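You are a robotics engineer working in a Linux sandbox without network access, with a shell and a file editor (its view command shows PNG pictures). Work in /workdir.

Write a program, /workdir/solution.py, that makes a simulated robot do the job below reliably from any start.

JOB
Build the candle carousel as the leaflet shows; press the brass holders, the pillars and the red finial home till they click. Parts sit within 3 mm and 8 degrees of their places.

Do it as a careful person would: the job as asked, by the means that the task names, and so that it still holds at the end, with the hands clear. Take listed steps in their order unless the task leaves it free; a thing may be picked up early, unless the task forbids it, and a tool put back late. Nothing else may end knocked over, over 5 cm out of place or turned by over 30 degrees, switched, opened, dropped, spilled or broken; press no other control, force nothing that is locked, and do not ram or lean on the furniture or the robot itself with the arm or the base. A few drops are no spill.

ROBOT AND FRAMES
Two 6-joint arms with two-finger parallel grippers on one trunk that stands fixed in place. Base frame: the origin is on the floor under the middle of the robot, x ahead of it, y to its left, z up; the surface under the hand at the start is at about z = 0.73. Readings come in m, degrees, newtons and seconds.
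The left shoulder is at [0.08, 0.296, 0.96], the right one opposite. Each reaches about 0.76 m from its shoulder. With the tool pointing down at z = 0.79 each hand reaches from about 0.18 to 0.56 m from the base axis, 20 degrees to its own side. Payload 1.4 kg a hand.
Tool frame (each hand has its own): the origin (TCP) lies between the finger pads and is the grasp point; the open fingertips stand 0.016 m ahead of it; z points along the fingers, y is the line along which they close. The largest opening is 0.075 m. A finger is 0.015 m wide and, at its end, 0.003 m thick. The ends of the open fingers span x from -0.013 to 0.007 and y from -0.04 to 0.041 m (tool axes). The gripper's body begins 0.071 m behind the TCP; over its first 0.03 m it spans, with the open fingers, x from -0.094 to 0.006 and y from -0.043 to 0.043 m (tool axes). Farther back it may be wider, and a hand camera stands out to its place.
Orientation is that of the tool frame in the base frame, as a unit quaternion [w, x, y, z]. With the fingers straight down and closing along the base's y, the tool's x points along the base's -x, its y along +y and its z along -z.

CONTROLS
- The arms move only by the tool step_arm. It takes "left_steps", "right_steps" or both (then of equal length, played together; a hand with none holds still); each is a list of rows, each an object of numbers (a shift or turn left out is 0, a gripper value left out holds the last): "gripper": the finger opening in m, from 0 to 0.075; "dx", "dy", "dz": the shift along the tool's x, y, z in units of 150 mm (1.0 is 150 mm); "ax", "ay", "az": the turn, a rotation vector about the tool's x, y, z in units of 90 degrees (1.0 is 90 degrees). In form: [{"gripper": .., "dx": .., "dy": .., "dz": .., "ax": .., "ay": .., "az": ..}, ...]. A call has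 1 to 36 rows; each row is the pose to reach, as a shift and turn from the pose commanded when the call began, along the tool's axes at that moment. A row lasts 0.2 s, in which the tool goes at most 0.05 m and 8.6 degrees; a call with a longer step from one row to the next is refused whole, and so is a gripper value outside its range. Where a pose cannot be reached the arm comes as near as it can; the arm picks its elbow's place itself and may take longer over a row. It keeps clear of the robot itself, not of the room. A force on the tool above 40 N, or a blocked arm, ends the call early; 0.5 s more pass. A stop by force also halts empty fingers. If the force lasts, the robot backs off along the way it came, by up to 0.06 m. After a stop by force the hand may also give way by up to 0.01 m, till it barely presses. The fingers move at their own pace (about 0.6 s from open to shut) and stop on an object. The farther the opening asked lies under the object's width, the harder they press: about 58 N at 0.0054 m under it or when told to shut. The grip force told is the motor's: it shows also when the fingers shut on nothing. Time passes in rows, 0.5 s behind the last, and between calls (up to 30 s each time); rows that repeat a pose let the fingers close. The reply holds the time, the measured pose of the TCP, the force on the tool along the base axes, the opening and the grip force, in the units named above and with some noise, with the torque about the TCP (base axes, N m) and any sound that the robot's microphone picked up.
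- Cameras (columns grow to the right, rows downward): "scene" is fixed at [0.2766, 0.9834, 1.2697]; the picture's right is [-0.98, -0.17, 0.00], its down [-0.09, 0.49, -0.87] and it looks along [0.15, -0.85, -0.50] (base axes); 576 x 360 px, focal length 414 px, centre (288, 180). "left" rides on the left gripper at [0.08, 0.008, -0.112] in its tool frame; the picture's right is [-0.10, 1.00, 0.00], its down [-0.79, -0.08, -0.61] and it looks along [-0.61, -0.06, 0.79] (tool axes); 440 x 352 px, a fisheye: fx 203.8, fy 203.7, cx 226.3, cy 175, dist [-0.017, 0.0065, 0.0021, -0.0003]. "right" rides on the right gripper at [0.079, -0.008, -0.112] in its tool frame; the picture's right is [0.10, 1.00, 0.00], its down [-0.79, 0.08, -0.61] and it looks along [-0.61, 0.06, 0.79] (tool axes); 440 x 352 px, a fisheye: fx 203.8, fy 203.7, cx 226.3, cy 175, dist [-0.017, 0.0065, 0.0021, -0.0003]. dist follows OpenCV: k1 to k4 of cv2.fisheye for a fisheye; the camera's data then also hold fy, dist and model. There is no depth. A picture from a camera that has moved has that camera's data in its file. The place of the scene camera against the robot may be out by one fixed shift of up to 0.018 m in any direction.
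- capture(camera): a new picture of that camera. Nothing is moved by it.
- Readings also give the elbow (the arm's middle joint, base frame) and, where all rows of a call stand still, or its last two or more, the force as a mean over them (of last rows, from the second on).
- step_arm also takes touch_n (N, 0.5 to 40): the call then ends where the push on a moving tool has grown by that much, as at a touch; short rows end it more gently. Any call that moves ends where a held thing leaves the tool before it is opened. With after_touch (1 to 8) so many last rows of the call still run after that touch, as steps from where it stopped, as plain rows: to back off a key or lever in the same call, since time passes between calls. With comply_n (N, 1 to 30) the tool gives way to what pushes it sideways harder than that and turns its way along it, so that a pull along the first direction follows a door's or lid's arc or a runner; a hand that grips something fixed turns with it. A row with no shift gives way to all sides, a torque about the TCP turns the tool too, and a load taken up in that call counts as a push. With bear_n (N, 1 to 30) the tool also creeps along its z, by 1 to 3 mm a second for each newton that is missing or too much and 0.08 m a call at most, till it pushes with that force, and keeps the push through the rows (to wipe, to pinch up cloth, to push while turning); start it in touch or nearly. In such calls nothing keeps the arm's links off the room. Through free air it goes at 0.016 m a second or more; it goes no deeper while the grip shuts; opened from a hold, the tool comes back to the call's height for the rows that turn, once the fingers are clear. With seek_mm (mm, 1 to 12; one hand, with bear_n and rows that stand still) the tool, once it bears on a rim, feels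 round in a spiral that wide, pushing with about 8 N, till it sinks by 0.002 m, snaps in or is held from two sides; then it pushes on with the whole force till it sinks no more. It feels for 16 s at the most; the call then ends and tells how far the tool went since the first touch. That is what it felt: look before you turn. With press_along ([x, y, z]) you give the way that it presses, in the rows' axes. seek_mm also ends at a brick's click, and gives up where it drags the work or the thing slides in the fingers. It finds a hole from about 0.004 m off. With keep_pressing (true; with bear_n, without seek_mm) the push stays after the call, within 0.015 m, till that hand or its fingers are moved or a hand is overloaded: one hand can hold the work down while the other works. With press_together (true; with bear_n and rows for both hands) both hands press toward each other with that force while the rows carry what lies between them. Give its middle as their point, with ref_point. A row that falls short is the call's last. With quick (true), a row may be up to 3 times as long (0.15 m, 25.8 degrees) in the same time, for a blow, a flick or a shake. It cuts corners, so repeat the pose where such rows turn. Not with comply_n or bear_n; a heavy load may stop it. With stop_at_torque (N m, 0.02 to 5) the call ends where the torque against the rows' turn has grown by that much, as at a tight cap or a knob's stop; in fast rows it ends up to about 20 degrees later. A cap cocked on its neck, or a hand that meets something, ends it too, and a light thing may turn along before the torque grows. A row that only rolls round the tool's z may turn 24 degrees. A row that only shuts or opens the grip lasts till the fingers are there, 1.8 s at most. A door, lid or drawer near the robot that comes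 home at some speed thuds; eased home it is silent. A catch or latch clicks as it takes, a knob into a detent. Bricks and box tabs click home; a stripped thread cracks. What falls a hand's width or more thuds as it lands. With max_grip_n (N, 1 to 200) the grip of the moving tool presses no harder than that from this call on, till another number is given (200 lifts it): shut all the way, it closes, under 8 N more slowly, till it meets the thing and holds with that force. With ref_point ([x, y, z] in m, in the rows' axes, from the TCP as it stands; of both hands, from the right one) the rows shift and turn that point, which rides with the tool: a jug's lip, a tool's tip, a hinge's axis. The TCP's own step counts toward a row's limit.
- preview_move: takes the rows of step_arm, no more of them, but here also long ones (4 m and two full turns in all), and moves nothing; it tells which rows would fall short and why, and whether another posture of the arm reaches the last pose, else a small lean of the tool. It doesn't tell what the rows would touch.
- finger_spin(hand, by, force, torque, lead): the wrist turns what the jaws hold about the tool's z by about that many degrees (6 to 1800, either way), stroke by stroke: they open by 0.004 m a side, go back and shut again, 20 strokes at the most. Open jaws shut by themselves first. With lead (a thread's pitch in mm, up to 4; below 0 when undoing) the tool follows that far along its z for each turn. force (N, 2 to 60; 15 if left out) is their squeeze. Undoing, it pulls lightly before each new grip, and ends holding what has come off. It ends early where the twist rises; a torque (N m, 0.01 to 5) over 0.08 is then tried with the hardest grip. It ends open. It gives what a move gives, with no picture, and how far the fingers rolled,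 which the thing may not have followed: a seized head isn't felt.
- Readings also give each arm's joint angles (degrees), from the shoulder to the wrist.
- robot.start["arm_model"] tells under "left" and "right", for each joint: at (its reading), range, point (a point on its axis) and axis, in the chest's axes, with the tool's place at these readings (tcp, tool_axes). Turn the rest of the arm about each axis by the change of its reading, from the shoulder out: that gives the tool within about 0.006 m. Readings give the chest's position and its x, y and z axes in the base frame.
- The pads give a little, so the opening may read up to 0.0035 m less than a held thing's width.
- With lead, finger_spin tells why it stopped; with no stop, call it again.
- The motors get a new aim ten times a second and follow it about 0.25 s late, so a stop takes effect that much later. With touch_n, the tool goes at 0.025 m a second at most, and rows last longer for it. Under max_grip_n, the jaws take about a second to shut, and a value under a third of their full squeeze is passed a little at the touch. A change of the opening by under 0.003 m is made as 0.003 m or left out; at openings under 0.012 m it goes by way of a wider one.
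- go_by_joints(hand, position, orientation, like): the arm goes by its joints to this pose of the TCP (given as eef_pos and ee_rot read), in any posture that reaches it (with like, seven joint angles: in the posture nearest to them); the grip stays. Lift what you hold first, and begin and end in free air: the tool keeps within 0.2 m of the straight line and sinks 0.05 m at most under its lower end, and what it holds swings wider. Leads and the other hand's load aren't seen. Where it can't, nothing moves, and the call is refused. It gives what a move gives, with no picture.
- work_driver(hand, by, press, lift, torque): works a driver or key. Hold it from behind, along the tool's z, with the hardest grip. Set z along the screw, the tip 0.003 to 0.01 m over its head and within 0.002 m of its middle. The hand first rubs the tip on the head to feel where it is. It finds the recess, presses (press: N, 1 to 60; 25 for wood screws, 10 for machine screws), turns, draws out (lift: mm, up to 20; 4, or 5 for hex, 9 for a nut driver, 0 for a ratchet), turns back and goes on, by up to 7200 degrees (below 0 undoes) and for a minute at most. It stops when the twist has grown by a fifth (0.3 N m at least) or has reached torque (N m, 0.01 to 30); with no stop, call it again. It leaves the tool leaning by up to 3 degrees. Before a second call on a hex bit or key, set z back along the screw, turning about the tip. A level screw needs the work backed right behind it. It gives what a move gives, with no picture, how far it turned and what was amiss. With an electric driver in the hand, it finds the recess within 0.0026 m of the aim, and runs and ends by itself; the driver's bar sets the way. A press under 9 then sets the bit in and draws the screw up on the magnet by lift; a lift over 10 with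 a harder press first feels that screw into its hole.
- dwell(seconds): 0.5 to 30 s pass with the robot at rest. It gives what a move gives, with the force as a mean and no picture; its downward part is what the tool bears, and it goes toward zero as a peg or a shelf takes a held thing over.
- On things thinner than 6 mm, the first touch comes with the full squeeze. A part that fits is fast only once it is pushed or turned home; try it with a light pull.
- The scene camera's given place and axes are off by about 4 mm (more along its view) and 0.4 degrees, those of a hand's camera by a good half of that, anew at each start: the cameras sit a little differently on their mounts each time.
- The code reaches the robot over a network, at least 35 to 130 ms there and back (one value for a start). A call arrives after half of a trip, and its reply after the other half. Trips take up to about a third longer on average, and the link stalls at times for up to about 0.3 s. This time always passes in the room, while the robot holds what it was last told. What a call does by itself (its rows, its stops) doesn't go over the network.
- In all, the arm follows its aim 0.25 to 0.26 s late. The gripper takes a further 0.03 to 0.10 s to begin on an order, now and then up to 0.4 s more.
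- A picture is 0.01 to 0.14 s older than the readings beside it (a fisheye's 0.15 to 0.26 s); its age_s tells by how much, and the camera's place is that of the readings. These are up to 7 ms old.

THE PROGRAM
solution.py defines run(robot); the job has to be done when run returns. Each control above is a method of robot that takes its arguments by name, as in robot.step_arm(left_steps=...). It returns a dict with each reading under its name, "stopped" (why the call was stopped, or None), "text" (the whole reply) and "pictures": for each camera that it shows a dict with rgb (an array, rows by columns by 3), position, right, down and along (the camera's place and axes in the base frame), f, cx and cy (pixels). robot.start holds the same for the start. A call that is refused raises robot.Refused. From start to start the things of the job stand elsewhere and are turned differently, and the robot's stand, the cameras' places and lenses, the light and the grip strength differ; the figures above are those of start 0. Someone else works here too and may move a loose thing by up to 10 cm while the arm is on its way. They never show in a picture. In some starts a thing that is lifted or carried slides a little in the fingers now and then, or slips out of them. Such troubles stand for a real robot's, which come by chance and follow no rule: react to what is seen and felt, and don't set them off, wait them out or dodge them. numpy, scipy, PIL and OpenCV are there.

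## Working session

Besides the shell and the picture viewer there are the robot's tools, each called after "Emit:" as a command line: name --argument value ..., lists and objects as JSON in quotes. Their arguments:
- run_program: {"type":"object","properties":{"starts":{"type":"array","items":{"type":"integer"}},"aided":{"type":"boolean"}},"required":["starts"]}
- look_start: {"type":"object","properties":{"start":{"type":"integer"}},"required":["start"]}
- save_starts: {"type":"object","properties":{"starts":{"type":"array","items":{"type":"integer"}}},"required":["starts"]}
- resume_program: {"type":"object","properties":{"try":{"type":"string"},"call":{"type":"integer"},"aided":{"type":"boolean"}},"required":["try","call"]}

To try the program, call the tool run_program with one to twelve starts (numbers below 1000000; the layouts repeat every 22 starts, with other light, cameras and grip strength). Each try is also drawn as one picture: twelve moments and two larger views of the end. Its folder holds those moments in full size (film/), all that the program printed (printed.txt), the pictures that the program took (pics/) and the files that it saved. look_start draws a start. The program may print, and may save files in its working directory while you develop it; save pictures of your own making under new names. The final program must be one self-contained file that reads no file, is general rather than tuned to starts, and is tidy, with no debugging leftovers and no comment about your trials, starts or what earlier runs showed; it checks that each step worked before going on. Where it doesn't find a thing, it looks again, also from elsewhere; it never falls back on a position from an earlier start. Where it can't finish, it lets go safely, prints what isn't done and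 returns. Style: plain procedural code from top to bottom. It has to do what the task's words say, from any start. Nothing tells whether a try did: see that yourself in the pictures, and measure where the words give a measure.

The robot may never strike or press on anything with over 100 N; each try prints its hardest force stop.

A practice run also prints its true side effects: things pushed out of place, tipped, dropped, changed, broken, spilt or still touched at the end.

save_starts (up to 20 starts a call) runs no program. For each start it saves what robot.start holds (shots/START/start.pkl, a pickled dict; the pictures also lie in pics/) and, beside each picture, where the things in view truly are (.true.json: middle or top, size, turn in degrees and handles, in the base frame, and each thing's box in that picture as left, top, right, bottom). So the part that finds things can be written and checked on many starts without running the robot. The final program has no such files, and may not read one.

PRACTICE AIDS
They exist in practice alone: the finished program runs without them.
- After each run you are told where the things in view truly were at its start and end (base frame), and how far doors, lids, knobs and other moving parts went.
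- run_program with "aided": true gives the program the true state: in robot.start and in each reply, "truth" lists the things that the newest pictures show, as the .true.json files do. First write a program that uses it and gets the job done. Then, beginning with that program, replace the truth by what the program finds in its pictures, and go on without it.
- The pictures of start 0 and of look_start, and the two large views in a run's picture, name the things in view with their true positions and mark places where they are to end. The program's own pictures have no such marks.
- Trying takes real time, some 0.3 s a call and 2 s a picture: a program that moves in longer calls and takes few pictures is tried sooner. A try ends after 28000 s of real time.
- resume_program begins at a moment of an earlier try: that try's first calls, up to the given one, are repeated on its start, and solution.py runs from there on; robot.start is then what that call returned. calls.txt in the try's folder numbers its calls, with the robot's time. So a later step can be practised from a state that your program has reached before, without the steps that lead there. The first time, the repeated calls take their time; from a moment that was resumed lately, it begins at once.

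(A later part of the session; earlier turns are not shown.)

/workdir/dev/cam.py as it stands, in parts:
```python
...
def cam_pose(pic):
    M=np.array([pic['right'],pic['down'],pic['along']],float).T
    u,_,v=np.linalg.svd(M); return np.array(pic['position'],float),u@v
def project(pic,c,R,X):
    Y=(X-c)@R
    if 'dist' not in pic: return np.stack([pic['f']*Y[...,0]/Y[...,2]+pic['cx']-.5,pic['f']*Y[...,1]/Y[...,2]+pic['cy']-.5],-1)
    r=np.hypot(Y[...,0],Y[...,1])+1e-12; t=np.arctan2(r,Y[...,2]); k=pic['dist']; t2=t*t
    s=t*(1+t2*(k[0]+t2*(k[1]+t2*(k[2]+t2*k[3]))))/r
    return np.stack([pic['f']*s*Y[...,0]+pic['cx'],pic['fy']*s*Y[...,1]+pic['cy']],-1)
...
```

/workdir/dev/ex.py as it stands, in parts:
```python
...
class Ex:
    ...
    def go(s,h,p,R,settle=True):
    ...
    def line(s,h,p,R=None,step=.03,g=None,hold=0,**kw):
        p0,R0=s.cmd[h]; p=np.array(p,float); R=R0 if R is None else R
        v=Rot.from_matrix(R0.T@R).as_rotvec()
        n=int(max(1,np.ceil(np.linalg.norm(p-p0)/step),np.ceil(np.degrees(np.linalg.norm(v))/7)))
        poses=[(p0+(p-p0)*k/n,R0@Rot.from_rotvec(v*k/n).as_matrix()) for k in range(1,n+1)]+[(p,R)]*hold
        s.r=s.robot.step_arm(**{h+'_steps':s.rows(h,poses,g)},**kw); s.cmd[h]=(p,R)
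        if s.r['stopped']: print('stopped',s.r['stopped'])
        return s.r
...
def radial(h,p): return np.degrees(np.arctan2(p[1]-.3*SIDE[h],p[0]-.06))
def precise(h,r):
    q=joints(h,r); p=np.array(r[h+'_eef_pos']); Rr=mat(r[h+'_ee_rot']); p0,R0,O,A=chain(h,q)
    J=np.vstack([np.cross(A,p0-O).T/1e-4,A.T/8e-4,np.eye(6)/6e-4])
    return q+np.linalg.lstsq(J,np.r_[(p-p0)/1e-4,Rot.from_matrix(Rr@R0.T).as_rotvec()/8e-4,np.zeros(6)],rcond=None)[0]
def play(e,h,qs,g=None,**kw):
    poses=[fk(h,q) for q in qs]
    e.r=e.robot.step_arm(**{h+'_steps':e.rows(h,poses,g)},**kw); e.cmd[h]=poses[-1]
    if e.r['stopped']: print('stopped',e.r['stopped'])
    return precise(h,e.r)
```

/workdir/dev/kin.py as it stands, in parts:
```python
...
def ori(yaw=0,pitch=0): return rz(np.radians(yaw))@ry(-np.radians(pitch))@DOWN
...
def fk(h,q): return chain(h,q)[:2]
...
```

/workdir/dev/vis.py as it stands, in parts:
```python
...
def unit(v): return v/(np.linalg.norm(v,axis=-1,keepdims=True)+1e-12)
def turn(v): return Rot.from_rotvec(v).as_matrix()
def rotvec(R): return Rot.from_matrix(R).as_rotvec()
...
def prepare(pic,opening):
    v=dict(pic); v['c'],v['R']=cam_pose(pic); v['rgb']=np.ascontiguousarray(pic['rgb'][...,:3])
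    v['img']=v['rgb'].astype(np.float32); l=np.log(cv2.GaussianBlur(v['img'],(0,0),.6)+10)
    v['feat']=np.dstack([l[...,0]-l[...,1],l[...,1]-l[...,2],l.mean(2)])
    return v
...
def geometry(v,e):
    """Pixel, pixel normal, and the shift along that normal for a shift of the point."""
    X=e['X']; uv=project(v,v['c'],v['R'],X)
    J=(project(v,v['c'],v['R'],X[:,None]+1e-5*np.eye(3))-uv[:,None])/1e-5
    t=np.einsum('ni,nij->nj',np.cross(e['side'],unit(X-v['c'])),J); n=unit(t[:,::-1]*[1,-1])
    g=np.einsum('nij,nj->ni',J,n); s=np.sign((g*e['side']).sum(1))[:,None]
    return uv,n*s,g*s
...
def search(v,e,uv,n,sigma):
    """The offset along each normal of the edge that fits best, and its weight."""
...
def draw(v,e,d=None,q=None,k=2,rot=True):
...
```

View /workdir/start0/pics/000_scene.png

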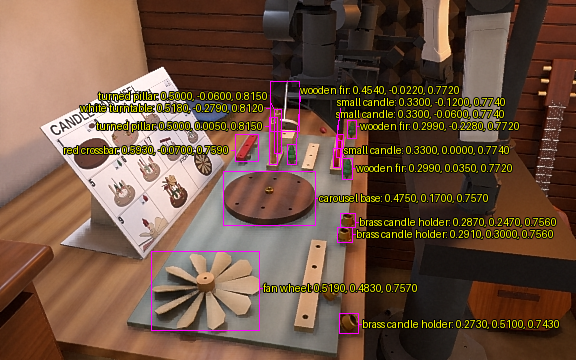

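```bash
cd /workdir; cat tmp/truth.py; cat tmp/mont.py; cat tmp/crops.py; python tmp/truth.py 22 | head -120; cat runs/008_start6/printed.txt | tail -20; ls runs/008_start6
```

```text
import json,glob,sys
def truth(s):
    th={}
    for c in ['scene','left','right']:
        for t in json.load(open(f'/workdir/shots/{s}/pics/000_{c}.true.json'))['things']:
            th[(t['name'],tuple(t['centre']))]=t
    return [th[k] for k in sorted(th)]
if __name__=='__main__':
    from collections import defaultdict
    D=defaultdict(list)
    for s in range(int(sys.argv[1])):
        for t in truth(s): D[t['name']].append((s,t))
    for n in D:
        print(n, D[n][0][1]['size'], set(k for s,t in D[n] for k in t))
        last=None;line=''
        for s,t in D[n]:
            if s!=last:
                if line: print(line)
                line=f' {s:2d}:'; last=s
            line+=' (%.3f %.3f %.3f y%d t%d)'%(*t['centre'],t['yaw'],t['tilt'])
        print(line)
import sys,cv2,numpy as np
# usage: mont.py out scale cols [r] files...
out,sc,cols=sys.argv[1],float(sys.argv[2]),int(sys.argv[3]); fs=sys.argv[4:]
rot=False
if fs[0]=='r': rot=True; fs=fs[1:]
crop=None
if ',' in fs[0]: crop=[int(x) for x in fs[0].split(',')]; fs=fs[1:]
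ims=[]
for f in fs:
    im=cv2.imread(f)
    if crop: im=im[crop[1]:crop[3],crop[0]:crop[2]]
    if rot: im=im[::-1,::-1]
    im=cv2.resize(im,None,fx=sc,fy=sc,interpolation=cv2.INTER_CUBIC if sc>=1 else cv2.INTER_AREA)
    cv2.putText(im,f.split('/')[-1][:-4],(3,12),0,0.45,(0,255,255),1)
    ims.append(im)
H=max(i.shape[0] for i in ims);W=max(i.shape[1] for i in ims)
rows=(len(ims)+cols-1)//cols
M=np.zeros((rows*H,cols*W,3),np.uint8)
for k,i in enumerate(ims): M[k//cols*H:k//cols*H+i.shape[0],k%cols*W:k%cols*W+i.shape[1]]=i
cv2.imwrite(out,M)
import sys,cv2,numpy as np
# crops.py out size(px out) cols  file:cx,cy,half (coordinates in 180deg-rotated 0..270 crop, scale 1.1 montage tile if prefixed m)
out,S,cols=sys.argv[1],int(sys.argv[2]),int(sys.argv[3]); ims=[]
for a in sys.argv[4:]:
    f,c=a.split(':'); m=c[0]=='m'; x,y,h=[float(v) for v in c.lstrip('m').split(',')]
    if m: x=439-(x%484)/1.1; y=269-(y%297)/1.1
    im=cv2.imread(f); k=S/(2*h)
    M=np.array([[-k,0,S/2+k*x],[0,-k,S/2+k*y]])
    o=cv2.warpAffine(im,M,(S,S),flags=cv2.INTER_CUBIC); cv2.putText(o,f.split('/')[-1][:-4],(3,12),0,0.45,(0,255,255),1); ims.append(o)
while len(ims)%cols: ims.append(ims[0]*0)
cv2.imwrite(out,np.vstack([np.hstack(ims[i:i+cols]) for i in range(0,len(ims),cols)]))
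brass candle holder [0.03, 0.029, 0.029] {'tilt', 'yaw', 'box', 'size', 'name', 'foot_top_z', 'centre'}
  0: (0.273 0.510 0.743 y-113 t42) (0.287 0.247 0.756 y-108 t0) (0.291 0.300 0.756 y52 t0)
  1: (0.346 0.265 0.756 y85 t0) (0.404 0.469 0.756 y50 t0) (0.471 0.357 0.756 y57 t0)
  2: (0.308 0.313 0.744 y-142 t105) (0.363 -0.005 0.756 y133 t0) (0.379 0.189 0.756 y78 t0)
  3: (0.392 0.264 0.756 y165 t0) (0.404 0.212 0.756 y123 t0) (0.481 0.549 0.744 y49 t105)
  4: (0.223 0.382 0.743 y-143 t42) (0.249 0.543 0.756 y130 t0) (0.340 0.606 0.744 y158 t107)
  5: (0.395 0.303 0.756 y2 t0) (0.406 0.231 0.756 y107 t0) (0.468 0.256 0.755 y72 t42)
  6: (0.294 0.172 0.756 y8 t0) (0.300 0.467 0.756 y-169 t0) (0.379 0.338 0.756 y-78 t0)
  7: (0.206 0.456 0.744 y-88 t106) (0.264 0.189 0.756 y77 t0) (0.328 0.325 0.756 y-146 t0)
  8: (0.411 0.404 0.755 y-1 t42) (0.520 0.233 0.756 y129 t0) (0.573 0.265 0.756 y-2 t0)
  9: (0.257 0.186 0.744 y75 t104) (0.289 0.357 0.756 y-29 t0) (0.371 0.511 0.756 y114 t0)
 10: (0.339 0.102 0.756 y134 t0) (0.353 0.227 0.755 y110 t42) (0.426 0.346 0.755 y-86 t42)
 11: (0.241 0.518 0.756 y58 t0) (0.265 0.582 0.743 y1 t42) (0.326 0.523 0.756 y-42 t0)
 12: (0.323 0.503 0.743 y-85 t42) (0.418 0.404 0.755 y56 t42) (0.453 0.568 0.756 y108 t0)
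 13: (0.307 0.378 0.744 y-106 t104) (0.339 0.134 0.756 y16 t0) (0.355 0.258 0.756 y66 t0)
 14: (0.306 0.186 0.744 y79 t104) (0.363 0.137 0.756 y157 t0) (0.433 0.384 0.756 y-171 t0)
 15: (0.323 0.299 0.743 y138 t42) (0.341 0.519 0.756 y52 t0) (0.360 0.235 0.756 y173 t0)
 16: (0.272 0.372 0.743 y-138 t42) (0.337 0.561 0.756 y140 t0) (0.408 0.595 0.744 y50 t105)
 17: (0.352 0.519 0.756 y127 t0) (0.362 0.451 0.755 y-46 t42) (0.365 0.190 0.756 y-44 t0)
 18: (0.301 0.286 0.744 y105 t110) (0.353 0.451 0.756 y-137 t0) (0.441 0.348 0.756 y95 t0)
 19: (0.353 0.190 0.744 y-101 t107) (0.360 0.346 0.744 y-99 t104) (0.409 0.294 0.755 y167 t42)
 20: (0.339 0.361 0.756 y-70 t0) (0.360 0.199 0.756 y150 t0) (0.449 0.483 0.743 y-20 t42)
 21: (0.368 0.330 0.755 y67 t42) (0.371 0.408 0.755 y-52 t42) (0.421 0.501 0.744 y3 t104)
carousel base [0.215, 0.215, 0.03] {'tilt', 'yaw', 'box', 'size', 'name', 'foot_top_z', 'centre'}
  0: (0.475 0.170 0.757 y-90 t0)
  1: (0.525 0.070 0.757 y-90 t0)
  2: (0.525 0.070 0.757 y-90 t0)
  3: (0.575 0.120 0.757 y-90 t0)
  4: (0.425 0.170 0.757 y-90 t0)
  5: (0.575 0.020 0.757 y-90 t0)
  6: (0.475 0.070 0.757 y-90 t0)
  7: (0.425 0.070 0.757 y-90 t0)
  8: (0.575 0.070 0.757 y-90 t0)
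  9: (0.475 0.170 0.757 y-90 t0)
 10: (0.525 0.020 0.757 y-90 t0)
 11: (0.425 0.170 0.757 y-90 t0)
 12: (0.525 0.170 0.757 y-90 t0)
 13: (0.525 0.070 0.757 y-90 t0)
 14: (0.525 0.020 0.757 y-90 t0)
 15: (0.525 0.120 0.757 y-90 t0)
 16: (0.475 0.170 0.757 y-90 t0)
 17: (0.525 0.120 0.757 y-90 t0)
 18: (0.525 0.120 0.757 y-90 t0)
 19: (0.575 0.020 0.757 y-90 t0)
 20: (0.525 0.070 0.757 y-90 t0)
 21: (0.475 0.070 0.757 y-90 t0)
fan wheel [0.184, 0.181, 0.031] {'tilt', 'yaw', 'box', 'size', 'name', 'foot_top_z', 'centre'}
  0: (0.519 0.483 0.757 y85 t0)
  1: (0.598 0.384 0.757 y-90 t0)
  2: (0.565 0.321 0.757 y88 t0)
  3: (0.610 0.390 0.757 y-90 t0)
  4: (0.472 0.424 0.757 y-179 t0)
  5: (0.604 0.345 0.757 y-174 t0)
  6: (0.561 0.412 0.757 y18 t0)
  7: (0.474 0.420 0.757 y5 t0)
  8: (0.598 0.397 0.757 y3 t0)
  9: (0.510 0.440 0.757 y-90 t0)
 10: (0.588 0.370 0.757 y172 t0)
 11: (0.460 0.440 0.757 y-90 t0)
 12: (0.560 0.440 0.757 y-90 t0)
 13: (0.570 0.420 0.757 y172 t0)
 14: (0.565 0.335 0.757 y-7 t0)
 15: (0.555 0.432 0.757 y111 t0)
 16: (0.510 0.440 0.757 y-90 t0)
 17: (0.574 0.465 0.757 y64 t0)
 18: (0.560 0.390 0.757 y-90 t0)
 19: (0.610 0.290 0.757 y-90 t0)
 20: (0.560 0.340 0.757 y-90 t0)
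 21: (0.510 0.340 0.757 y-90 t0)
red crossbar [0.16, 0.024, 0.011] {'tilt', 'yaw', 'box', 'size', 'name', 'foot_top_z', 'centre'}
  0: (0.593 -0.070 0.759 y-90 t0)
  1: (0.643 -0.170 0.759 y-90 t0)
  2: (0.643 -0.170 0.759 y-90 t0)
  3: (0.693 -0.120 0.759 y-90 t0)
  4: (0.543 -0.070 0.759 y-90 t0)
  5: (0.693 -0.220 0.759 y-90 t0)
  6: (0.593 -0.170 0.759 y-90 t0)
  7: (0.543 -0.170 0.759 y-90 t0)
  8: (0.693 -0.170 0.759 y-90 t0)
  9: (0.593 -0.070 0.759 y-90 t0)
 10: (0.643 -0.220 0.759 y-90 t0)
 11: (0.543 -0.070 0.759 y-90 t0)
 12: (0.643 -0.070 0.759 y-90 t0)
 13: (0.643 -0.170 0.759 y-90 t0)
 14: (0.643 -0.220 0.759 y-90 t0)
 15: (0.643 -0.120 0.759 y-90 t0)
 16: (0.593 -0.070 0.759 y-90 t0)
 17: (0.643 -0.120 0.759 y-90 t0)
 18: (0.643 -0.120 0.759 y-90 t0)
 19: (0.693 -0.220 0.759 y-90 t0)
 20: (0.643 -0.170 0.759 y-90 t0)
 21: (0.593 -0.170 0.759 y-90 t0)
small candle [0.014, 0.014, 0.065] {'tilt', 'yaw', 'box', 'size', 'name', 'foot_top_z', 'centre'}
  0: (0.330 -0.180 0.774 y-90 t0) (0.330 -0.120 0.774 y-90 t0) (0.330 -0.060 0.774 y-90 t0) (0.330 0.000 0.774 y-90 t0)
  1: (0.380 -0.280 0.774 y-90 t0) (0.380 -0.220 0.774 y-90 t0) (0.380 -0.160 0.774 y-90 t0) (0.380 -0.100 0.774 y-90 t0)
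  2: (0.380 -0.280 0.774 y-90 t0) (0.380 -0.220 0.774 y-90 t0) (0.380 -0.160 0.774 y-90 t0) (0.380 -0.100 0.774 y-90 t0)
  3: (0.430 -0.230 0.774 y-90 t0) (0.430 -0.170 0.774 y-90 t0) (0.430 -0.110 0.774 y-90 t0) (0.430 -0.050 0.774 y-90 t0)
  4: (0.280 -0.180 0.774 y-90 t0) (0.280 -0.120 0.774 y-90 t0) (0.280 -0.060 0.774 y-90 t0) (0.280 0.000 0.774 y-90 t0)
  5: (0.430 -0.330 0.774 y-90 t0) (0.430 -0.270 0.774 y-90 t0) (0.430 -0.210 0.774 y-90 t0) (0.430 -0.150 0.774 y-90 t0)
  6: (0.330 -0.280 0.774 y-90 t0) (0.330 -0.220 0.774 y-90 t0) (0.330 -0.160 0.774 y-90 t0) (0.330 -0.100 0.774 y-90 t0)
  7: (0.280 -0.280 0.774 y-90 t0) (0.280 -0.220 0.774 y-90 t0) (0.280 -0.160 0.774 y-90 t0) (0.280 -0.100 0.774 y-90 t0)
  8: (0.430 -0.280 0.774 y-90 t0) (0.430 -0.220 0.774 y-90 t0) (0.430 -0.160 0.774 y-90 t0) (0.430 -0.100 0.774 y-90 t0)
  9: (0.330 -0.180 0.774 y-90 t0) (0.330 -0.120 0.774 y-90 t0) (0.330 -0.060 0.774 y-90 t0) (0.330 0.000 0.774 y-90 t0)
 10: (0.380 -0.330 0.774 y-90 t0) (0.380 -0.270 0.774 y-90 t0) (0.380 -0.210 0.774 y-90 t0) (0.380 -0.150 0.774 y-90 t0)
 11: (0.280 -0.180 0.774 y-90 t0) (0.280 -0.120 0.774 y-90 t0) (0.280 -0.060 0.774 y-90 t0) (0.280 0.000 0.774 y-90 t0)
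 12: (0.380 -0.180 0.774 y-90 t0) (0.380 -0.120 0.774 y-90 t0) (0.380 -0.060 0.774 y-90 t0) (0.380 0.000 0.774 y-90 t0)
 13: (0.380 -0.280 0.774 y-90 t0) (0.380 -0.220 0.774 y-90 t0) (0.380 -0.160 0.774 y-90 t0) (0.380 -0.100 0.774 y-90 t0)
 14: (0.380 -0.330 0.774 y-90 t0) (0.380 -0.270 0.774 y-90 t0) (0.380 -0.210 0.774 y-90 t0) (0.380 -0.150 0.774 y-90 t0)
 15: (0.380 -0.230 0.774 y-90 t0) (0.380 -0.170 0.774 y-90 t0) (0.380 -0.110 0.774 y-90 t0) (0.380 -0.050 0.774 y-90 t0)
 16: (0.330 -0.180 0.774 y-90 t0) (0.330 -0.120 0.774 y-90 t0) (0.330 -0.060 0.774 y-90 t0) (0.330 0.000 0.774 y-90 t0)
 17: (0.380 -0.230 0.774 y-90 t0) (0.380 -0.170 0.774 y-90 t0) (0.380 -0.110 0.774 y-90 t0) (0.380 -0.050 0.774 y-90 t0)
 18: (0.380 -0.230 0.774 y-90 t0) (0.380 -0.170 0.774 y-90 t0) (0.380 -0.110 0.774 y-90 t0) (0.380 -0.050 0.774 y-90 t0)
 19: (0.430 -0.330 0.774 y-90 t0) (0.430 -0.270 0.774 y-90 t0) (0.430 -0.210 0.774 y-90 t0) (0.430 -0.150 0.774 y-90 t0)
 20: (0.380 -0.280 0.774 y-90 t0) (0.380 -0.220 0.774 y-90 t0) (0.380 -0.160 0.774 y-90 t0) (0.380 -0.100 0.774 y-90 t0)
 21: (0.330 -0.280 0.774 y-90 t0) (0.330 -0.220 0.774 y-90 t0) (0.330 -0.160 0.774 y-90 t0) (0.330 -0.100 0.774 y-90 t0)
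turned pillar [0.018, 0.018, 0.14] {'tilt', 'yaw', 'box', 'size', 'name', 'foot_top_z', 'centre'}
  0: (0.500 -0.060 0.815 y-90 t0) (0.500 0.005 0.815 y-90 t0)
  1: (0.550 -0.160 0.815 y-90 t0) (0.550 -0.095 0.815 y-90 t0)
  2: (0.550 -0.160 0.815 y-90 t0) (0.550 -0.095 0.815 y-90 t0)
  3: (0.600 -0.110 0.815 y-90 t0) (0.600 -0.045 0.815 y-90 t0)
wrist [ 0.    0.    0.   -0.68  0.44  0.  ] err [ 0.   -0.07  0.08  0.25 -0.12 -0.09] [-1.15  0.75 -0.23]
wrist [0.   0.   0.   0.61 0.44 0.  ] err [ 0.   -0.08  0.07  0.45 -0.03 -0.01] [-1.9   0.85 -0.4 ]
wrist [ 0.    0.    0.   -0.45  0.51  0.  ] err [ 0.02 -0.07  0.06  0.4   0.01 -0.11] [-1.68  0.73 -0.37]
wrist [ 0.    0.    0.   -0.53  0.24  0.  ] err [ 0.04 -0.03  0.    0.13  0.15 -0.02] [-0.5   0.05  0.01]
wrist [0.   0.   0.   0.67 0.26 0.  ] err [ 0.09 -0.05  0.06 -0.    0.24 -0.02] [-0.26  0.07  0.1 ]
wrist [0.   0.   0.   0.31 0.04 0.  ] err [-0.05 -0.05  0.19  0.07  0.26 -0.01] [-1.68 -0.65 -0.7 ]
wrist [ 0.   0.   0.  -0.2  0.1  0. ] err [ 0.12 -0.    0.01  0.58  0.27  0.01] [-2.2   1.03 -0.85]
all [ 0.13 -0.23 -0.15  0.55 -0.38  0.17] err [-0.11 -0.45  0.86  0.23  0.28 -0.17] [-5.48  0.12 -1.36]
all [-0.58  0.47  0.4  -0.36  0.53 -0.62] err [ 0.12 -0.27  0.49  0.07  0.04  0.22] [-2.1   1.88 -0.57]
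all [-0.23 -0.49 -0.07  0.41 -0.38 -0.63] err [-0.05  0.06  1.13  0.46  0.5   0.02] [-8.92  1.42 -7.05]
all [-0.13 -0.42 -0.57  0.11 -0.28  0.24] err [-0.16  0.13  0.84  0.15  0.38 -0.17] [-6.45 -0.29 -5.71]
all [-0.42  0.62 -0.19 -0.55  0.18  0.6 ] err [-0.09 -0.4   1.26 -0.07  0.1  -0.11] [-6.45  1.26 -3.37]
all [-0.08  0.64 -0.   -0.1   0.17  0.69] err [-0.02  0.47  1.11 -0.02  0.11 -0.2 ] [-7.59  2.24 -9.39]
all [ 0.63 -0.06  0.36 -0.    0.04  0.4 ] err [-0.34 -0.21 -0.08  0.36  0.19 -0.31] [-1.72 -3.18  1.56]
[0.4559, 0.1927, 0.7762] [-3.4, 1.4, 0.9]
[0.4592, 0.1771, 0.7758] [-4.2, 3.3, 1.6]
[0.4591, 0.173, 0.7761] [-3.7, 4.3, 2.1]
calls.txt
film
film.png
log.pkl
pics
printed.txt
solution.pyException ignored on flushing sys.stdout:
BrokenPipeError: [Errno 32] Broken pipe
```

```bash
cd /workdir; python - <<'E'
import pickle,cv2,numpy as np,sys
sys.path.insert(0,'dev')
L=pickle.load(open('runs/006_start6/log.pkl','rb'))
F=[l for l in L if l['tag']=='fing']
print([(l['h'],l['r'][l['h']+'_opening']) for l in F])
ims=[cv2.resize(l['pic']['rgb'][120:300,90:360,::-1][::-1,::-1],None,fx=2,fy=2,interpolation=cv2.INTER_CUBIC) for l in F[:6]]
ims=[(255*(i/255.)**.6).astype(np.uint8) for i in ims]
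while len(ims)%2: ims.append(ims[0]*0)
cv2.imwrite('tmp/a.png',np.vstack([np.hstack(ims[i:i+2]) for i in range(0,len(ims),2)]))
print({k:v for k,v in F[0]['pic'].items() if k!='rgb'})
E
```

```text
[('left', 0.0749), ('left', 0.05), ('left', 0.0299), ('left', 0.0151), ('left', 0.0)]
{'position': array([0.4333, 0.1781, 0.8822]), 'right': array([0.3632, 0.9302, 0.0543]), 'down': array([ 0.3449, -0.1884,  0.9195]), 'along': array([ 0.8656, -0.3153, -0.3891]), 'f': 203.8, 'cx': 226.3, 'cy': 175.0, 'fy': 203.7, 'dist': array([-0.017 ,  0.0065,  0.0021, -0.0003]), 'model': 'fisheye', 'age_s': 0.224}
```

View /workdir/tmp/a.png

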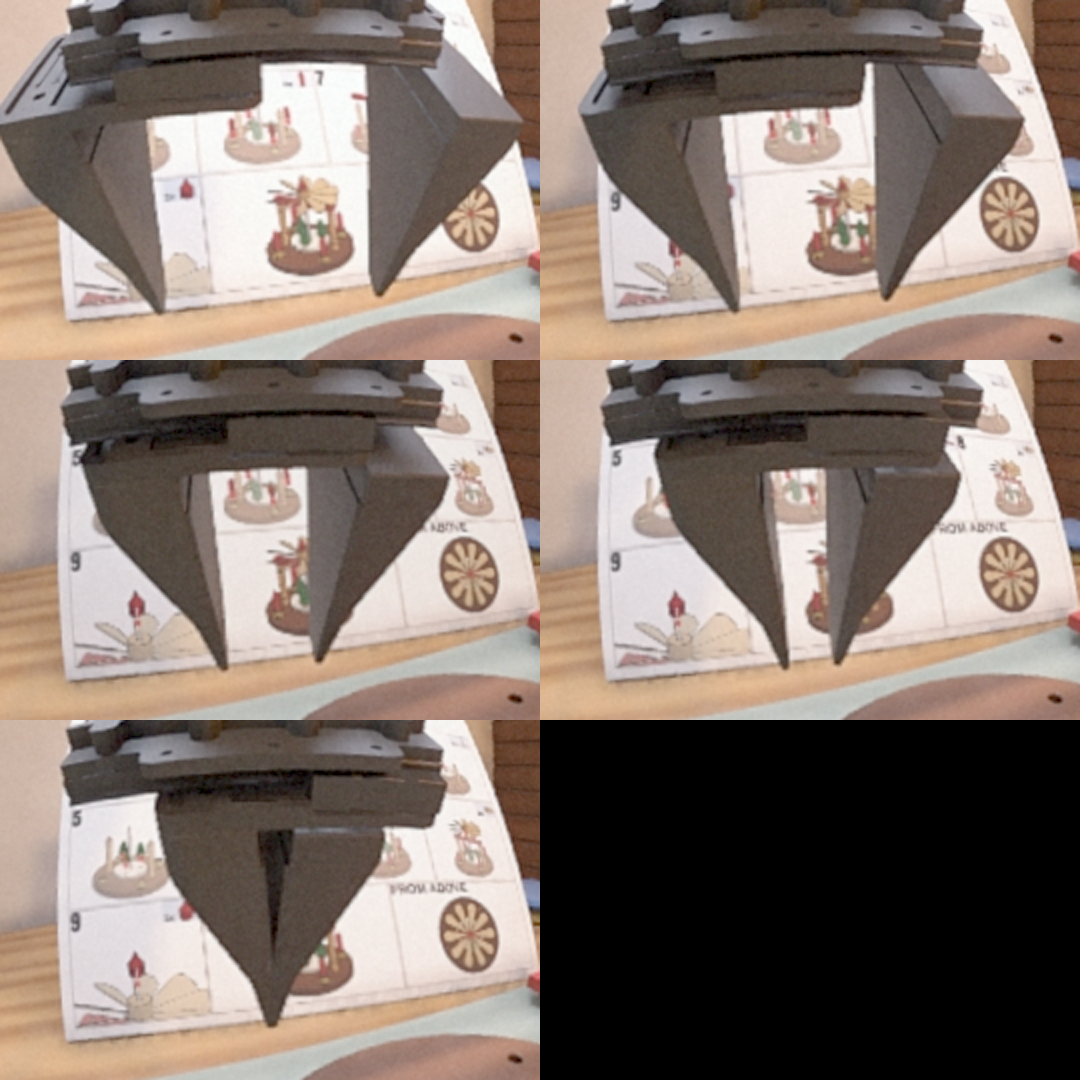

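```bash
cd /workdir; cat > tmp/f1.py <<'E'
import pickle,cv2,numpy as np,sys
sys.path.insert(0,'dev')
from vis import *; from kin import *
def camtool(r,h,pic):
    c,R=cam_pose(pic); p=np.array(r[h+'_eef_pos']); T=mat(r[h+'_ee_rot']); return T.T@(c-p),T.T@R
for s in [0,1,2,3]:
    S=pickle.load(open(f'shots/{s}/start.pkl','rb'))
    for h in SIDE:
        c,R=camtool(S,h,S['pictures'][h]); print(s,h,(c*1000).round(2),np.degrees(rotvec(R)).round(2),[S['pictures'][h][k] for k in('f','fy','cx','cy')])
L=pickle.load(open('runs/006_start6/log.pkl','rb'))
F=[l for l in L if l['tag']=='fing']; ims=[]
for l in F[:5:2]+F[3:4]:
    c,R=camtool(l['r'],'left',l['pic']); g=l['r']['left_opening']/2
    for s in(-1,1):
        u=project(l['pic'],c,R,np.array([0,s*g,.0]));k=5
        M=np.array([[-k,0,135+k*u[0]],[0,-k,270+k*u[1]]])
        o=cv2.warpAffine(l['pic']['rgb'][...,::-1].copy(),M,(270,400),flags=cv2.INTER_CUBIC); o=(255*(o/255.)**.6).astype(np.uint8)
        for X in [[(.007,s*g,.016),(.007,s*g,-.03)],[(-.013,s*g,.016),(-.013,s*g,-.03)],[(.007,s*g,.016),(-.013,s*g,.016)],[(0,s*g,0),(0,s*g,.0005)]]:
            a,b=(project(l['pic'],c,R,np.array(X))@M[:,:2].T+M[:,2]).round().astype(int); cv2.line(o,tuple(a),tuple(b),(0,255,0))
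        ims.append(o)
cv2.imwrite('tmp/a.png',np.vstack([np.hstack(ims[i:i+4]) for i in range(0,len(ims),4)]))
E
python tmp/f1.py
```

```text
0 left [  79.64    8.46 -111.94] [-28.44 -31.38  91.76] [203.8, 203.7, 226.3, 175.0]
0 right [  79.89   -8.13 -112.12] [-30.49 -27.69  81.12] [203.8, 203.7, 226.3, 175.0]
1 left [  79.93    7.39 -111.97] [-28.46 -31.42  91.84] [203.8, 203.7, 226.3, 175.0]
1 right [  78.79   -7.81 -112.28] [-30.56 -27.9   81.12] [203.8, 203.7, 226.3, 175.0]
2 left [  78.99    8.75 -112.14] [-28.34 -31.28  91.76] [203.8, 203.7, 226.3, 175.0]
2 right [  79.96   -7.89 -112.24] [-30.56 -27.63  81.17] [203.8, 203.7, 226.3, 175.0]
3 left [  79.69    8.31 -112.15] [-28.52 -31.42  91.98] [203.8, 203.7, 226.3, 175.0]
3 right [  79.67   -8.2  -112.02] [-30.59 -27.85  81.2 ] [203.8, 203.7, 226.3, 175.0]
```

View /workdir/tmp/a.png

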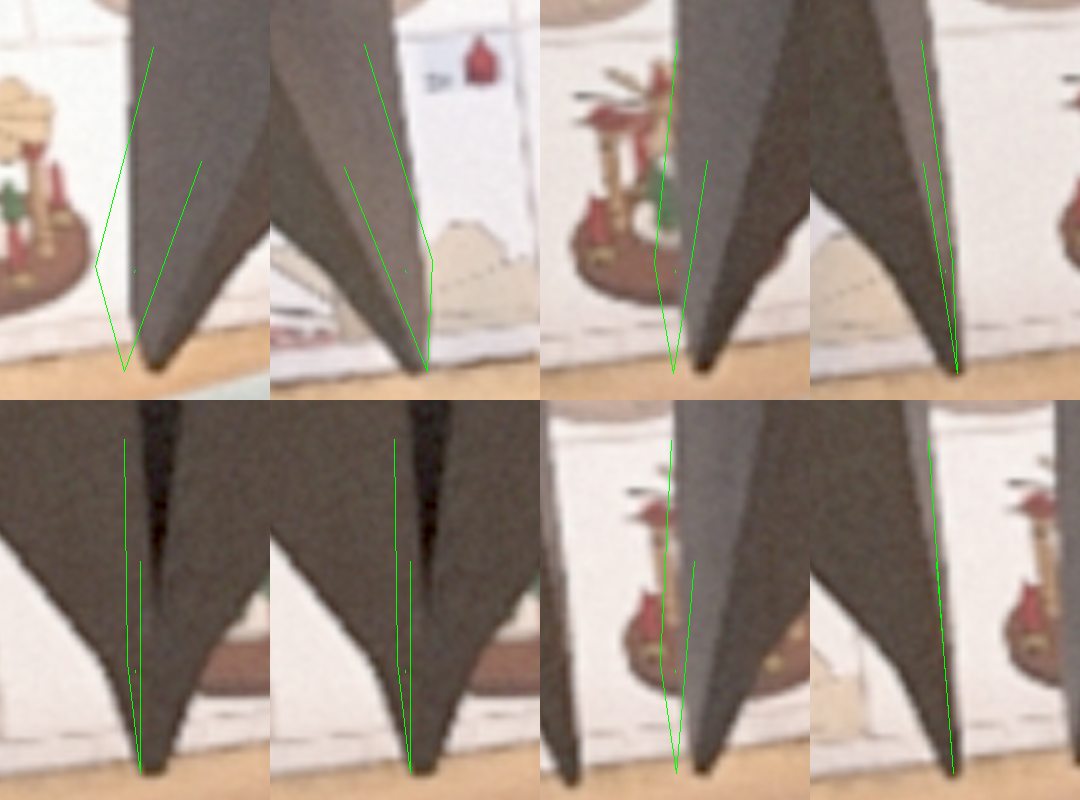

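```bash
cd /workdir; cat > tmp/f2.py <<'E'
import pickle,cv2,numpy as np,sys
sys.path.insert(0,'dev')
from vis import *; from kin import *
np.set_printoptions(precision=2,suppress=True,linewidth=200)
def camtool(r,h,pic):
    c,R=cam_pose(pic); p=np.array(r[h+'_eef_pos']); T=mat(r[h+'_ee_rot']); return T.T@(c-p),T.T@R
V=[]
for s in range(40):
    S=pickle.load(open(f'shots/{s}/start.pkl','rb'))
    for h in SIDE:
        c,R=camtool(S,h,S['pictures'][h]); V.append((h,s,S['pictures'][h],c,R,S[h+'_opening']))
for h in SIDE:
    W=[v for v in V if v[0]==h]
    print(h,np.mean([v[3] for v in W],0)*1000,np.std([v[3] for v in W],0)*1000,np.mean([np.degrees(rotvec(v[4])) for v in W],0),np.std([np.degrees(rotvec(v[4])) for v in W],0))
ims=[]
for h in SIDE:
    W=[v for v in V if v[0]==h]
    for u in (171,281):
        ims.append(np.hstack([cv2.resize(w[2]['rgb'][135:175,u-16:u+16,::-1],None,fx=4,fy=4,interpolation=cv2.INTER_CUBIC) for w in W[:10]]))
im=np.vstack(ims); im=(255*(im/255.)**.6).astype(np.uint8); im[60::160,::2]=(0,255,0); im[::2,64::128]=(0,255,0)
cv2.imwrite('tmp/a.png',im)
E
python tmp/f2.py
```

```text
left [  79.37    7.77 -112.04] [0.6  0.54 0.17] [-28.45 -31.36  91.76] [0.05 0.09 0.07]
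right [  79.57   -7.68 -112.18] [0.58 0.53 0.17] [-30.58 -27.72  81.08] [0.06 0.08 0.05]
```

View /workdir/tmp/a.png

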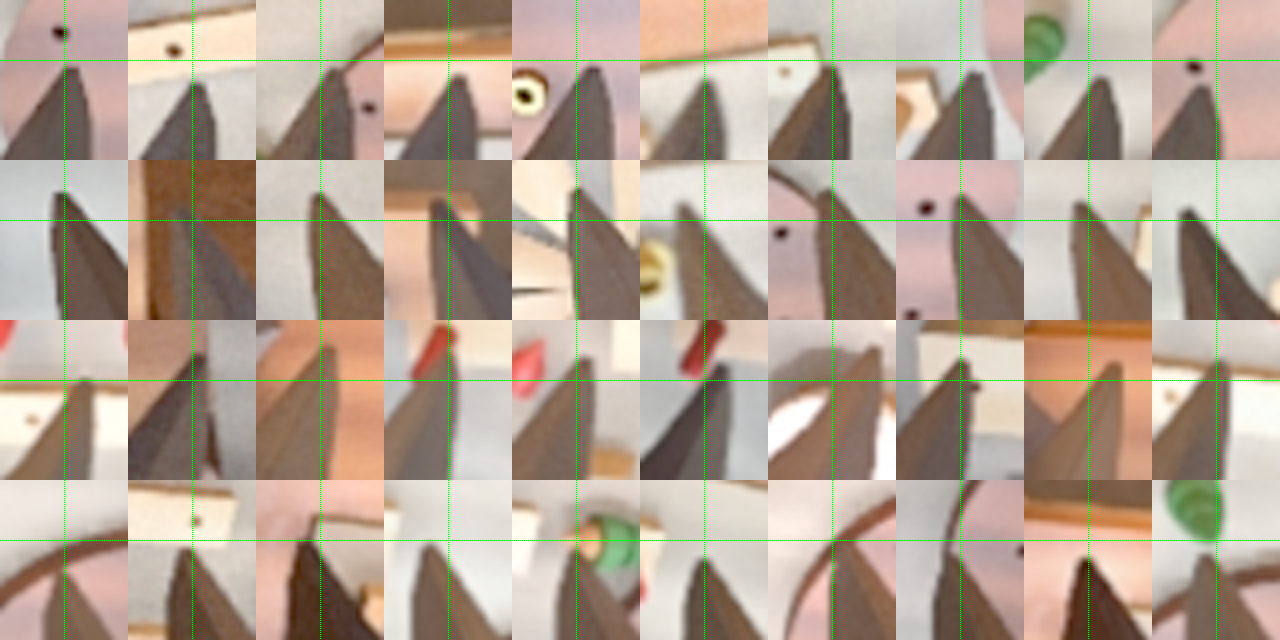

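```bash
cd /workdir; cat > tmp/f3.py <<'E'
import pickle,cv2,numpy as np,sys
sys.path.insert(0,'dev')
from vis import *; from kin import *
np.set_printoptions(precision=2,suppress=True,linewidth=200)
C0={h:np.array([.0795,.00772*SIDE[h],-.1121]) for h in SIDE}
R0={'left':turn(np.radians([-28.45,-31.36,91.76])),'right':turn(np.radians([-30.58,-27.72,81.08]))}
print(R0['left'].round(4).T,R0['right'].round(4).T)
V=[]
for s in range(40):
    S=pickle.load(open(f'shots/{s}/start.pkl','rb'))
    for h in SIDE:
        v=prepare(S['pictures'][h],0); v['c']=C0[h].copy(); v['R']=R0[h]; v['h']=h; v['g']=S[h+'_opening']/2; v['mask']=np.ones(v['img'].shape[:2],np.uint8); V.append(v)
# polyline: inner silhouette (x,0,z) ... tip ... outer silhouette (x,y,z)
P=np.array([(-30,0,-22),(-20,0,-6),(-13,0,3),(-6,0,12),(4,0,16),(6,2,16),(6,4.5,7),(6,9.5,-4),(6,16,-18)],float)
DIR=np.array([(.6,0,-.8),(.8,0,-.6),(.8,0,-.6),(.7,0,-.7),(.7,0,.7),(0,1,0),(0,1,0),(0,1,0),(0,1,0)])
def pts(P,g):
    X=[];Sd=[];Wt=[]
    for s in(-1,1):
        for i in range(len(P)-1):
            n=[4,3,3,3,2,5,5,5][i]
            for f in (np.arange(n)+.5)/n:
                p=(P[i]*(1-f)+P[i+1]*f)/1000; X.append([p[0],s*(p[1]+g),p[2]]); t=(P[i+1]-P[i])*[1,s,1]; Sd.append(t*s); w=np.zeros((len(P),3)); w[i]=(1-f)*np.array([1,s,1]); w[i+1]=f*np.array([1,s,1]); Wt.append(w)
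    return np.array(X),np.array(Sd),np.array(Wt)
def meas(v,P,sigma):
    X,T,Wt=pts(P,v['g']); side=unit(np.cross(X-v['c'],T))*SG
    e=dict(X=X,side=side,want=np.tile([0,0,1.2],(len(X),1))); uv,n,g=geometry(v,e); d,q=search(v,e,uv,n,sigma); return e,g,d,q,Wt
SG=1
e,*_=meas(V[0],P,2); print(e['side'][-1]); SG=np.sign(e['side'][-1][1])
for sigma in (4,3,2,1.5,1,1,1):
    H=np.zeros((P.size,P.size));b=np.zeros(P.size); r=[]
    for v in V:
        e,g,d,q,Wt=meas(v,P,sigma); x=np.zeros(3)
        for _ in range(4):
            w=q/(1+((d+g@x)/(.4*sigma))**2); x=np.linalg.solve(g.T@(w[:,None]*g)+np.eye(3)/.003**2*.25,-g.T@(w*d)-(v['c']-C0[v['h']])/.003**2*.25)
        v['c']=v['c']+x; d=d+g@x; v['res']=(e,d,q); r.append(np.median(abs(d)))
        J=(Wt*g[:,None]).reshape(len(d),-1)/1000; H+=J.T@(w[:,None]*J); b+=J.T@(w*d)
    B=np.zeros((P.size,len(P)+1)); 
    for i in range(len(P)): B[3*i:3*i+3,i]=DIR[i]
    B[3*4+1,-1]=1;B[3*3+1,-1]=.5
    P+=(B@np.linalg.solve(B.T@H@B+np.eye(B.shape[1])*2,B.T@b)).reshape(-1,3)
    m=np.mean([(v['c']-C0[v['h']])*[1,0,1] for v in V],0)
    P-=m*1000
    for v in V: v['c']=v['c']-m
    print(sigma,np.median(r),m*1000)
print(P.round(1).tolist())
for h in SIDE:
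    D=np.array([(v['c']-C0[h])@R0[h] for v in V if v['h']==h])*1000; print(h,D.mean(0),D.std(0))
ims=[draw(v,*v['res'],k=5,rot=False)[130*5:215*5,125*5:335*5] for v in V[:4]]
cv2.imwrite('tmp/a.png',np.vstack(ims[:3]))
E
python tmp/f3.py
```

```text
[[-0.1   1.   -0.  ]
 [-0.79 -0.08 -0.61]
 [-0.61 -0.06  0.79]] [[ 0.1   1.   -0.  ]
 [-0.79  0.08 -0.61]
 [-0.61  0.06  0.79]]
[-0.74 -0.61 -0.28]
4 0.5977368955212863 [ 1.06  0.   -0.28]
3 0.298302817776415 [ 0.22  0.   -0.25]
2 0.19131992018446678 [-0.02  0.   -0.13]
1.5 0.17711201728371562 [-0.03  0.   -0.  ]
1 0.1701002366021866 [-0.02  0.   -0.01]
1 0.1672754893565604 [-0.01  0.   -0.01]
1 0.16840991987809764 [-0.01  0.   -0.  ]
[[-31.1, 0.0, -21.4], [-21.1, 0.0, -5.4], [-14.2, 0.0, 3.7], [-8.2, 0.4, 13.7], [4.8, 0.8, 18.6], [4.8, 3.8, 16.7], [4.8, 5.4, 7.7], [4.8, 7.2, -3.3], [4.8, 11.2, -17.3]]
left [ 0.51 -0.23  0.06] [1.43 1.37 2.42]
right [ 0.14  0.2  -0.09] [1.7  1.28 2.72]
```

View /workdir/tmp/a.png

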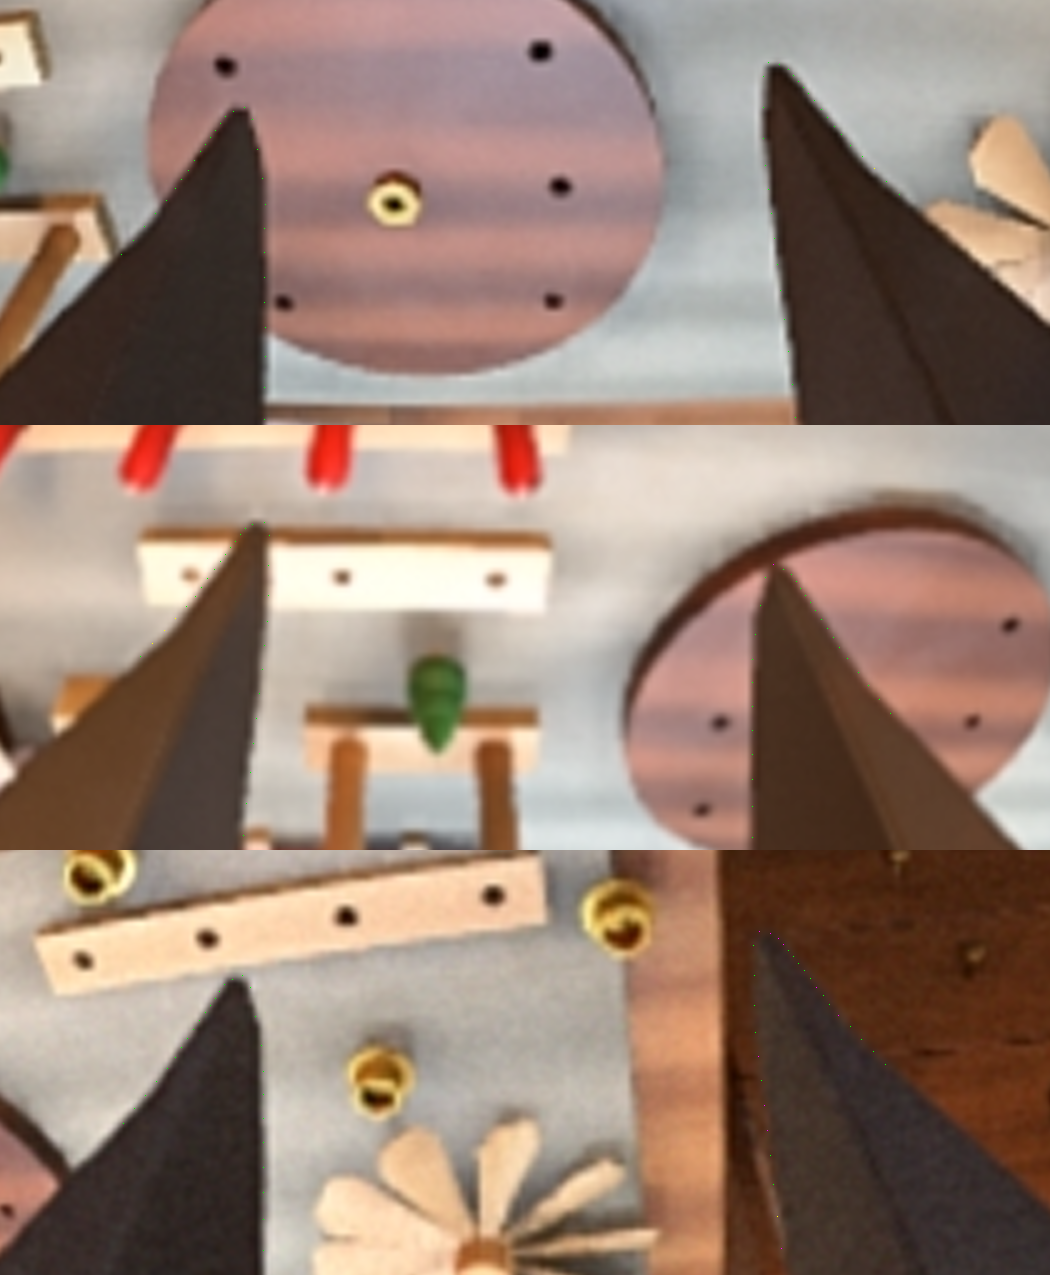

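```bash
cd /workdir
cat > solution.py <<'E'
import sys; sys.path.insert(0,'/workdir/dev')
from ex import *
np.set_printoptions(precision=2,suppress=True,linewidth=200)
def run(robot):
    e=Ex(robot); h='left'; D=np.degrees; rad=np.radians; rng=np.random.default_rng(0)
    p=np.array([.50,.13,.83]); R=ori(radial(h,p),25); e.go(h,p,R)
    q0=precise(h,e.r); q=play(e,h,[q0,q0])
    lag=rad([.3,1.5,1.1,1.2,.7,.45])
    for name,back,n,hold in [('a',[1.2,-2,1.5,2,2,1.5],2,0),('b',[1.2,-2,1.5,2,2,1.5],6,0),('c',[1.2,-2,1.5,2,2,1.5],1,2),('d',[2,-4,3,4,4,3],4,0)]:
        b=rad(back); s=np.sign(b); E=[];C=[]
        for k in range(8):
            t=q0+rad(rng.uniform(-.3,.3,6))
            rows=[t+b+s*lag]*3+[t+b*(1-(i+1)/n)-s*lag for i in range(n)]+[t-s*lag]*hold
            q=play(e,h,rows,quick=True); E.append(D(q-t)); C.append((fk(h,q)[0]-fk(h,t)[0])*1000)
        print(name,'mean',np.mean(E,0),'std',np.std(E,0).round(3).tolist(),'mm',np.std(C,0))
E
```

```text
(no output)
```

Emit:
run_program --starts '[6,7]'

```text
start 6: the program ran to its end; ended at 67 s after 35 calls; force stops 0; side effects: none; picture: runs/009_start6/film.png
truly, at the start (base frame, m): carousel base middle [0.475, 0.07, 0.757], turned -90.0 degrees; small candle middle [0.33, -0.1, 0.774], turned -90.0 degrees; small candle middle [0.33, -0.16, 0.774], turned -90.0 degrees; small candle middle [0.33, -0.22, 0.774], turned -90.0 degrees; small candle middle [0.33, -0.28, 0.774], turned -90.0 degrees; white turntable middle [0.5, -0.26, 0.837], turned -90.0 degrees; wooden fir middle [0.277, -0.197, 0.76], turned 24.0 degrees; wooden fir middle [0.286, -0.026, 0.772], turned -75.0 degrees; wooden fir middle [0.455, -0.177, 0.772], turned -54.0 degrees; red crossbar middle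 [0.593, -0.17, 0.759], turned -90.0 degrees; fan wheel middle [0.561, 0.412, 0.757], turned 18.0 degrees; turned pillar middle [0.5, -0.095, 0.815], turned -90.0 degrees; turned pillar middle [0.5, -0.16, 0.815], turned -90.0 degrees; brass candle holder middle [0.294, 0.172, 0.756], turned 8.0 degrees; brass candle holder middle [0.3, 0.467, 0.756], turned -169.0 degrees; brass candle holder middle [0.379, 0.338, 0.756], turned -78.0 degrees
truly, at the end (base frame, m): carousel base middle [0.475, 0.07, 0.757], turned -90.0 degrees; small candle middle [0.33, -0.1, 0.774], turned -90.0 degrees; small candle middle [0.33, -0.16, 0.774], turned -90.0 degrees; small candle middle [0.33, -0.22, 0.774], turned -90.0 degrees; small candle middle [0.33, -0.28, 0.774], turned -90.0 degrees; white turntable middle [0.5, -0.26, 0.837], turned -90.0 degrees; wooden fir middle [0.277, -0.197, 0.76], turned 24.0 degrees; wooden fir middle [0.286, -0.026, 0.772], turned -75.0 degrees; wooden fir middle [0.455, -0.177, 0.772], turned -54.0 degrees; red crossbar middle [0.593, -0.17, 0.759], turned -90.0 degrees; fan wheel middle [0.561, 0.412, 0.757], turned 18.0 degrees; turned pillar middle [0.5, -0.095, 0.815], turned -90.0 degrees; turned pillar middle [0.5, -0.16, 0.815], turned -90.0 degrees; brass candle holder middle [0.294, 0.172, 0.756], turned 8.0 degrees; brass candle holder middle [0.3, 0.467, 0.756], turned -169.0 degrees; brass candle holder middle [0.379, 0.338, 0.756], turned -78.0 degrees
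a mean [ 0.12 -0.1  -0.    0.38  0.62  0.38] std [0.161, 0.126, 0.326, 0.309, 0.103, 0.145] mm [0.56 1.26 1.19]
b mean [ 0.16 -0.   -0.02  0.4   0.59  0.24] std [0.074, 0.105, 0.214, 0.265, 0.045, 0.124] mm [0.56 0.55 0.96]
c mean [-0.01 -0.24  0.28  0.2   0.43  0.1 ] std [0.151, 0.356, 0.654, 0.312, 0.156, 0.151] mm [2.39 1.02 1.59]
d mean [ 0.1  -0.05  0.26  0.28  0.62  0.33] std [0.126, 0.152, 0.375, 0.265, 0.153, 0.092] mm [0.82 0.87 0.79]

start 7: the program ran to its end; ended at 68 s after 35 calls; force stops 0; side effects: none; picture: runs/009_start7/film.png
truly, at the start (base frame, m): carousel base middle [0.425, 0.07, 0.757], turned -90.0 degrees; small candle middle [0.28, -0.1, 0.774], turned -90.0 degrees; small candle middle [0.28, -0.16, 0.774], turned -90.0 degrees; small candle middle [0.28, -0.22, 0.774], turned -90.0 degrees; small candle middle [0.28, -0.28, 0.774], turned -90.0 degrees; white turntable middle [0.52, -0.385, 0.812], turned -156.0 degrees; wooden fir middle [0.283, 0.068, 0.772], turned 56.0 degrees; wooden fir middle [0.245, 0.004, 0.772], turned -116.0 degrees; wooden fir middle [0.317, -0.223, 0.772], turned -3.0 degrees; red crossbar middle [0.543, -0.17, 0.759], turned -90.0 degrees; fan wheel middle [0.474, 0.42, 0.757], turned 5.0 degrees; turned pillar middle [0.45, -0.095, 0.815], turned -90.0 degrees; turned pillar middle [0.45, -0.16, 0.815], turned -90.0 degrees; brass candle holder middle [0.206, 0.456, 0.744], turned -88.0 degrees; brass candle holder middle [0.264, 0.189, 0.756], turned 77.0 degrees; brass candle holder middle [0.328, 0.325, 0.756], turned -146.0 degrees
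truly, at the end (base frame, m): carousel base middle [0.425, 0.07, 0.757], turned -90.0 degrees; small candle middle [0.28, -0.1, 0.774], turned -90.0 degrees; small candle middle [0.28, -0.16, 0.774], turned -90.0 degrees; small candle middle [0.28, -0.22, 0.774], turned -90.0 degrees; small candle middle [0.28, -0.28, 0.774], turned -90.0 degrees; white turntable middle [0.52, -0.385, 0.812], turned -156.0 degrees; wooden fir middle [0.283, 0.068, 0.772], turned 56.0 degrees; wooden fir middle [0.245, 0.004, 0.772], turned -116.0 degrees; wooden fir middle [0.317, -0.223, 0.772], turned -3.0 degrees; red crossbar middle [0.543, -0.17, 0.759], turned -90.0 degrees; fan wheel middle [0.474, 0.42, 0.757], turned 5.0 degrees; turned pillar middle [0.45, -0.095, 0.815], turned -90.0 degrees; turned pillar middle [0.45, -0.16, 0.815], turned -90.0 degrees; brass candle holder middle [0.206, 0.456, 0.744], turned -88.0 degrees; brass candle holder middle [0.264, 0.189, 0.756], turned 77.0 degrees; brass candle holder middle [0.328, 0.325, 0.756], turned -146.0 degrees
a mean [0.06 0.08 0.13 0.4  0.46 0.36] std [0.1, 0.112, 0.222, 0.176, 0.12, 0.079] mm [0.53 0.57 0.33]
b mean [0.16 0.06 0.14 0.25 0.47 0.35] std [0.068, 0.092, 0.078, 0.207, 0.096, 0.057] mm [0.7  0.54 0.63]
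c mean [0.07 0.1  0.19 0.08 0.41 0.24] std [0.061, 0.123, 0.226, 0.25, 0.138, 0.08] mm [0.22 0.34 0.53]
d mean [0.15 0.07 0.15 0.37 0.53 0.47] std [0.066, 0.122, 0.21, 0.185, 0.093, 0.109] mm [0.34 0.33 0.37]
```

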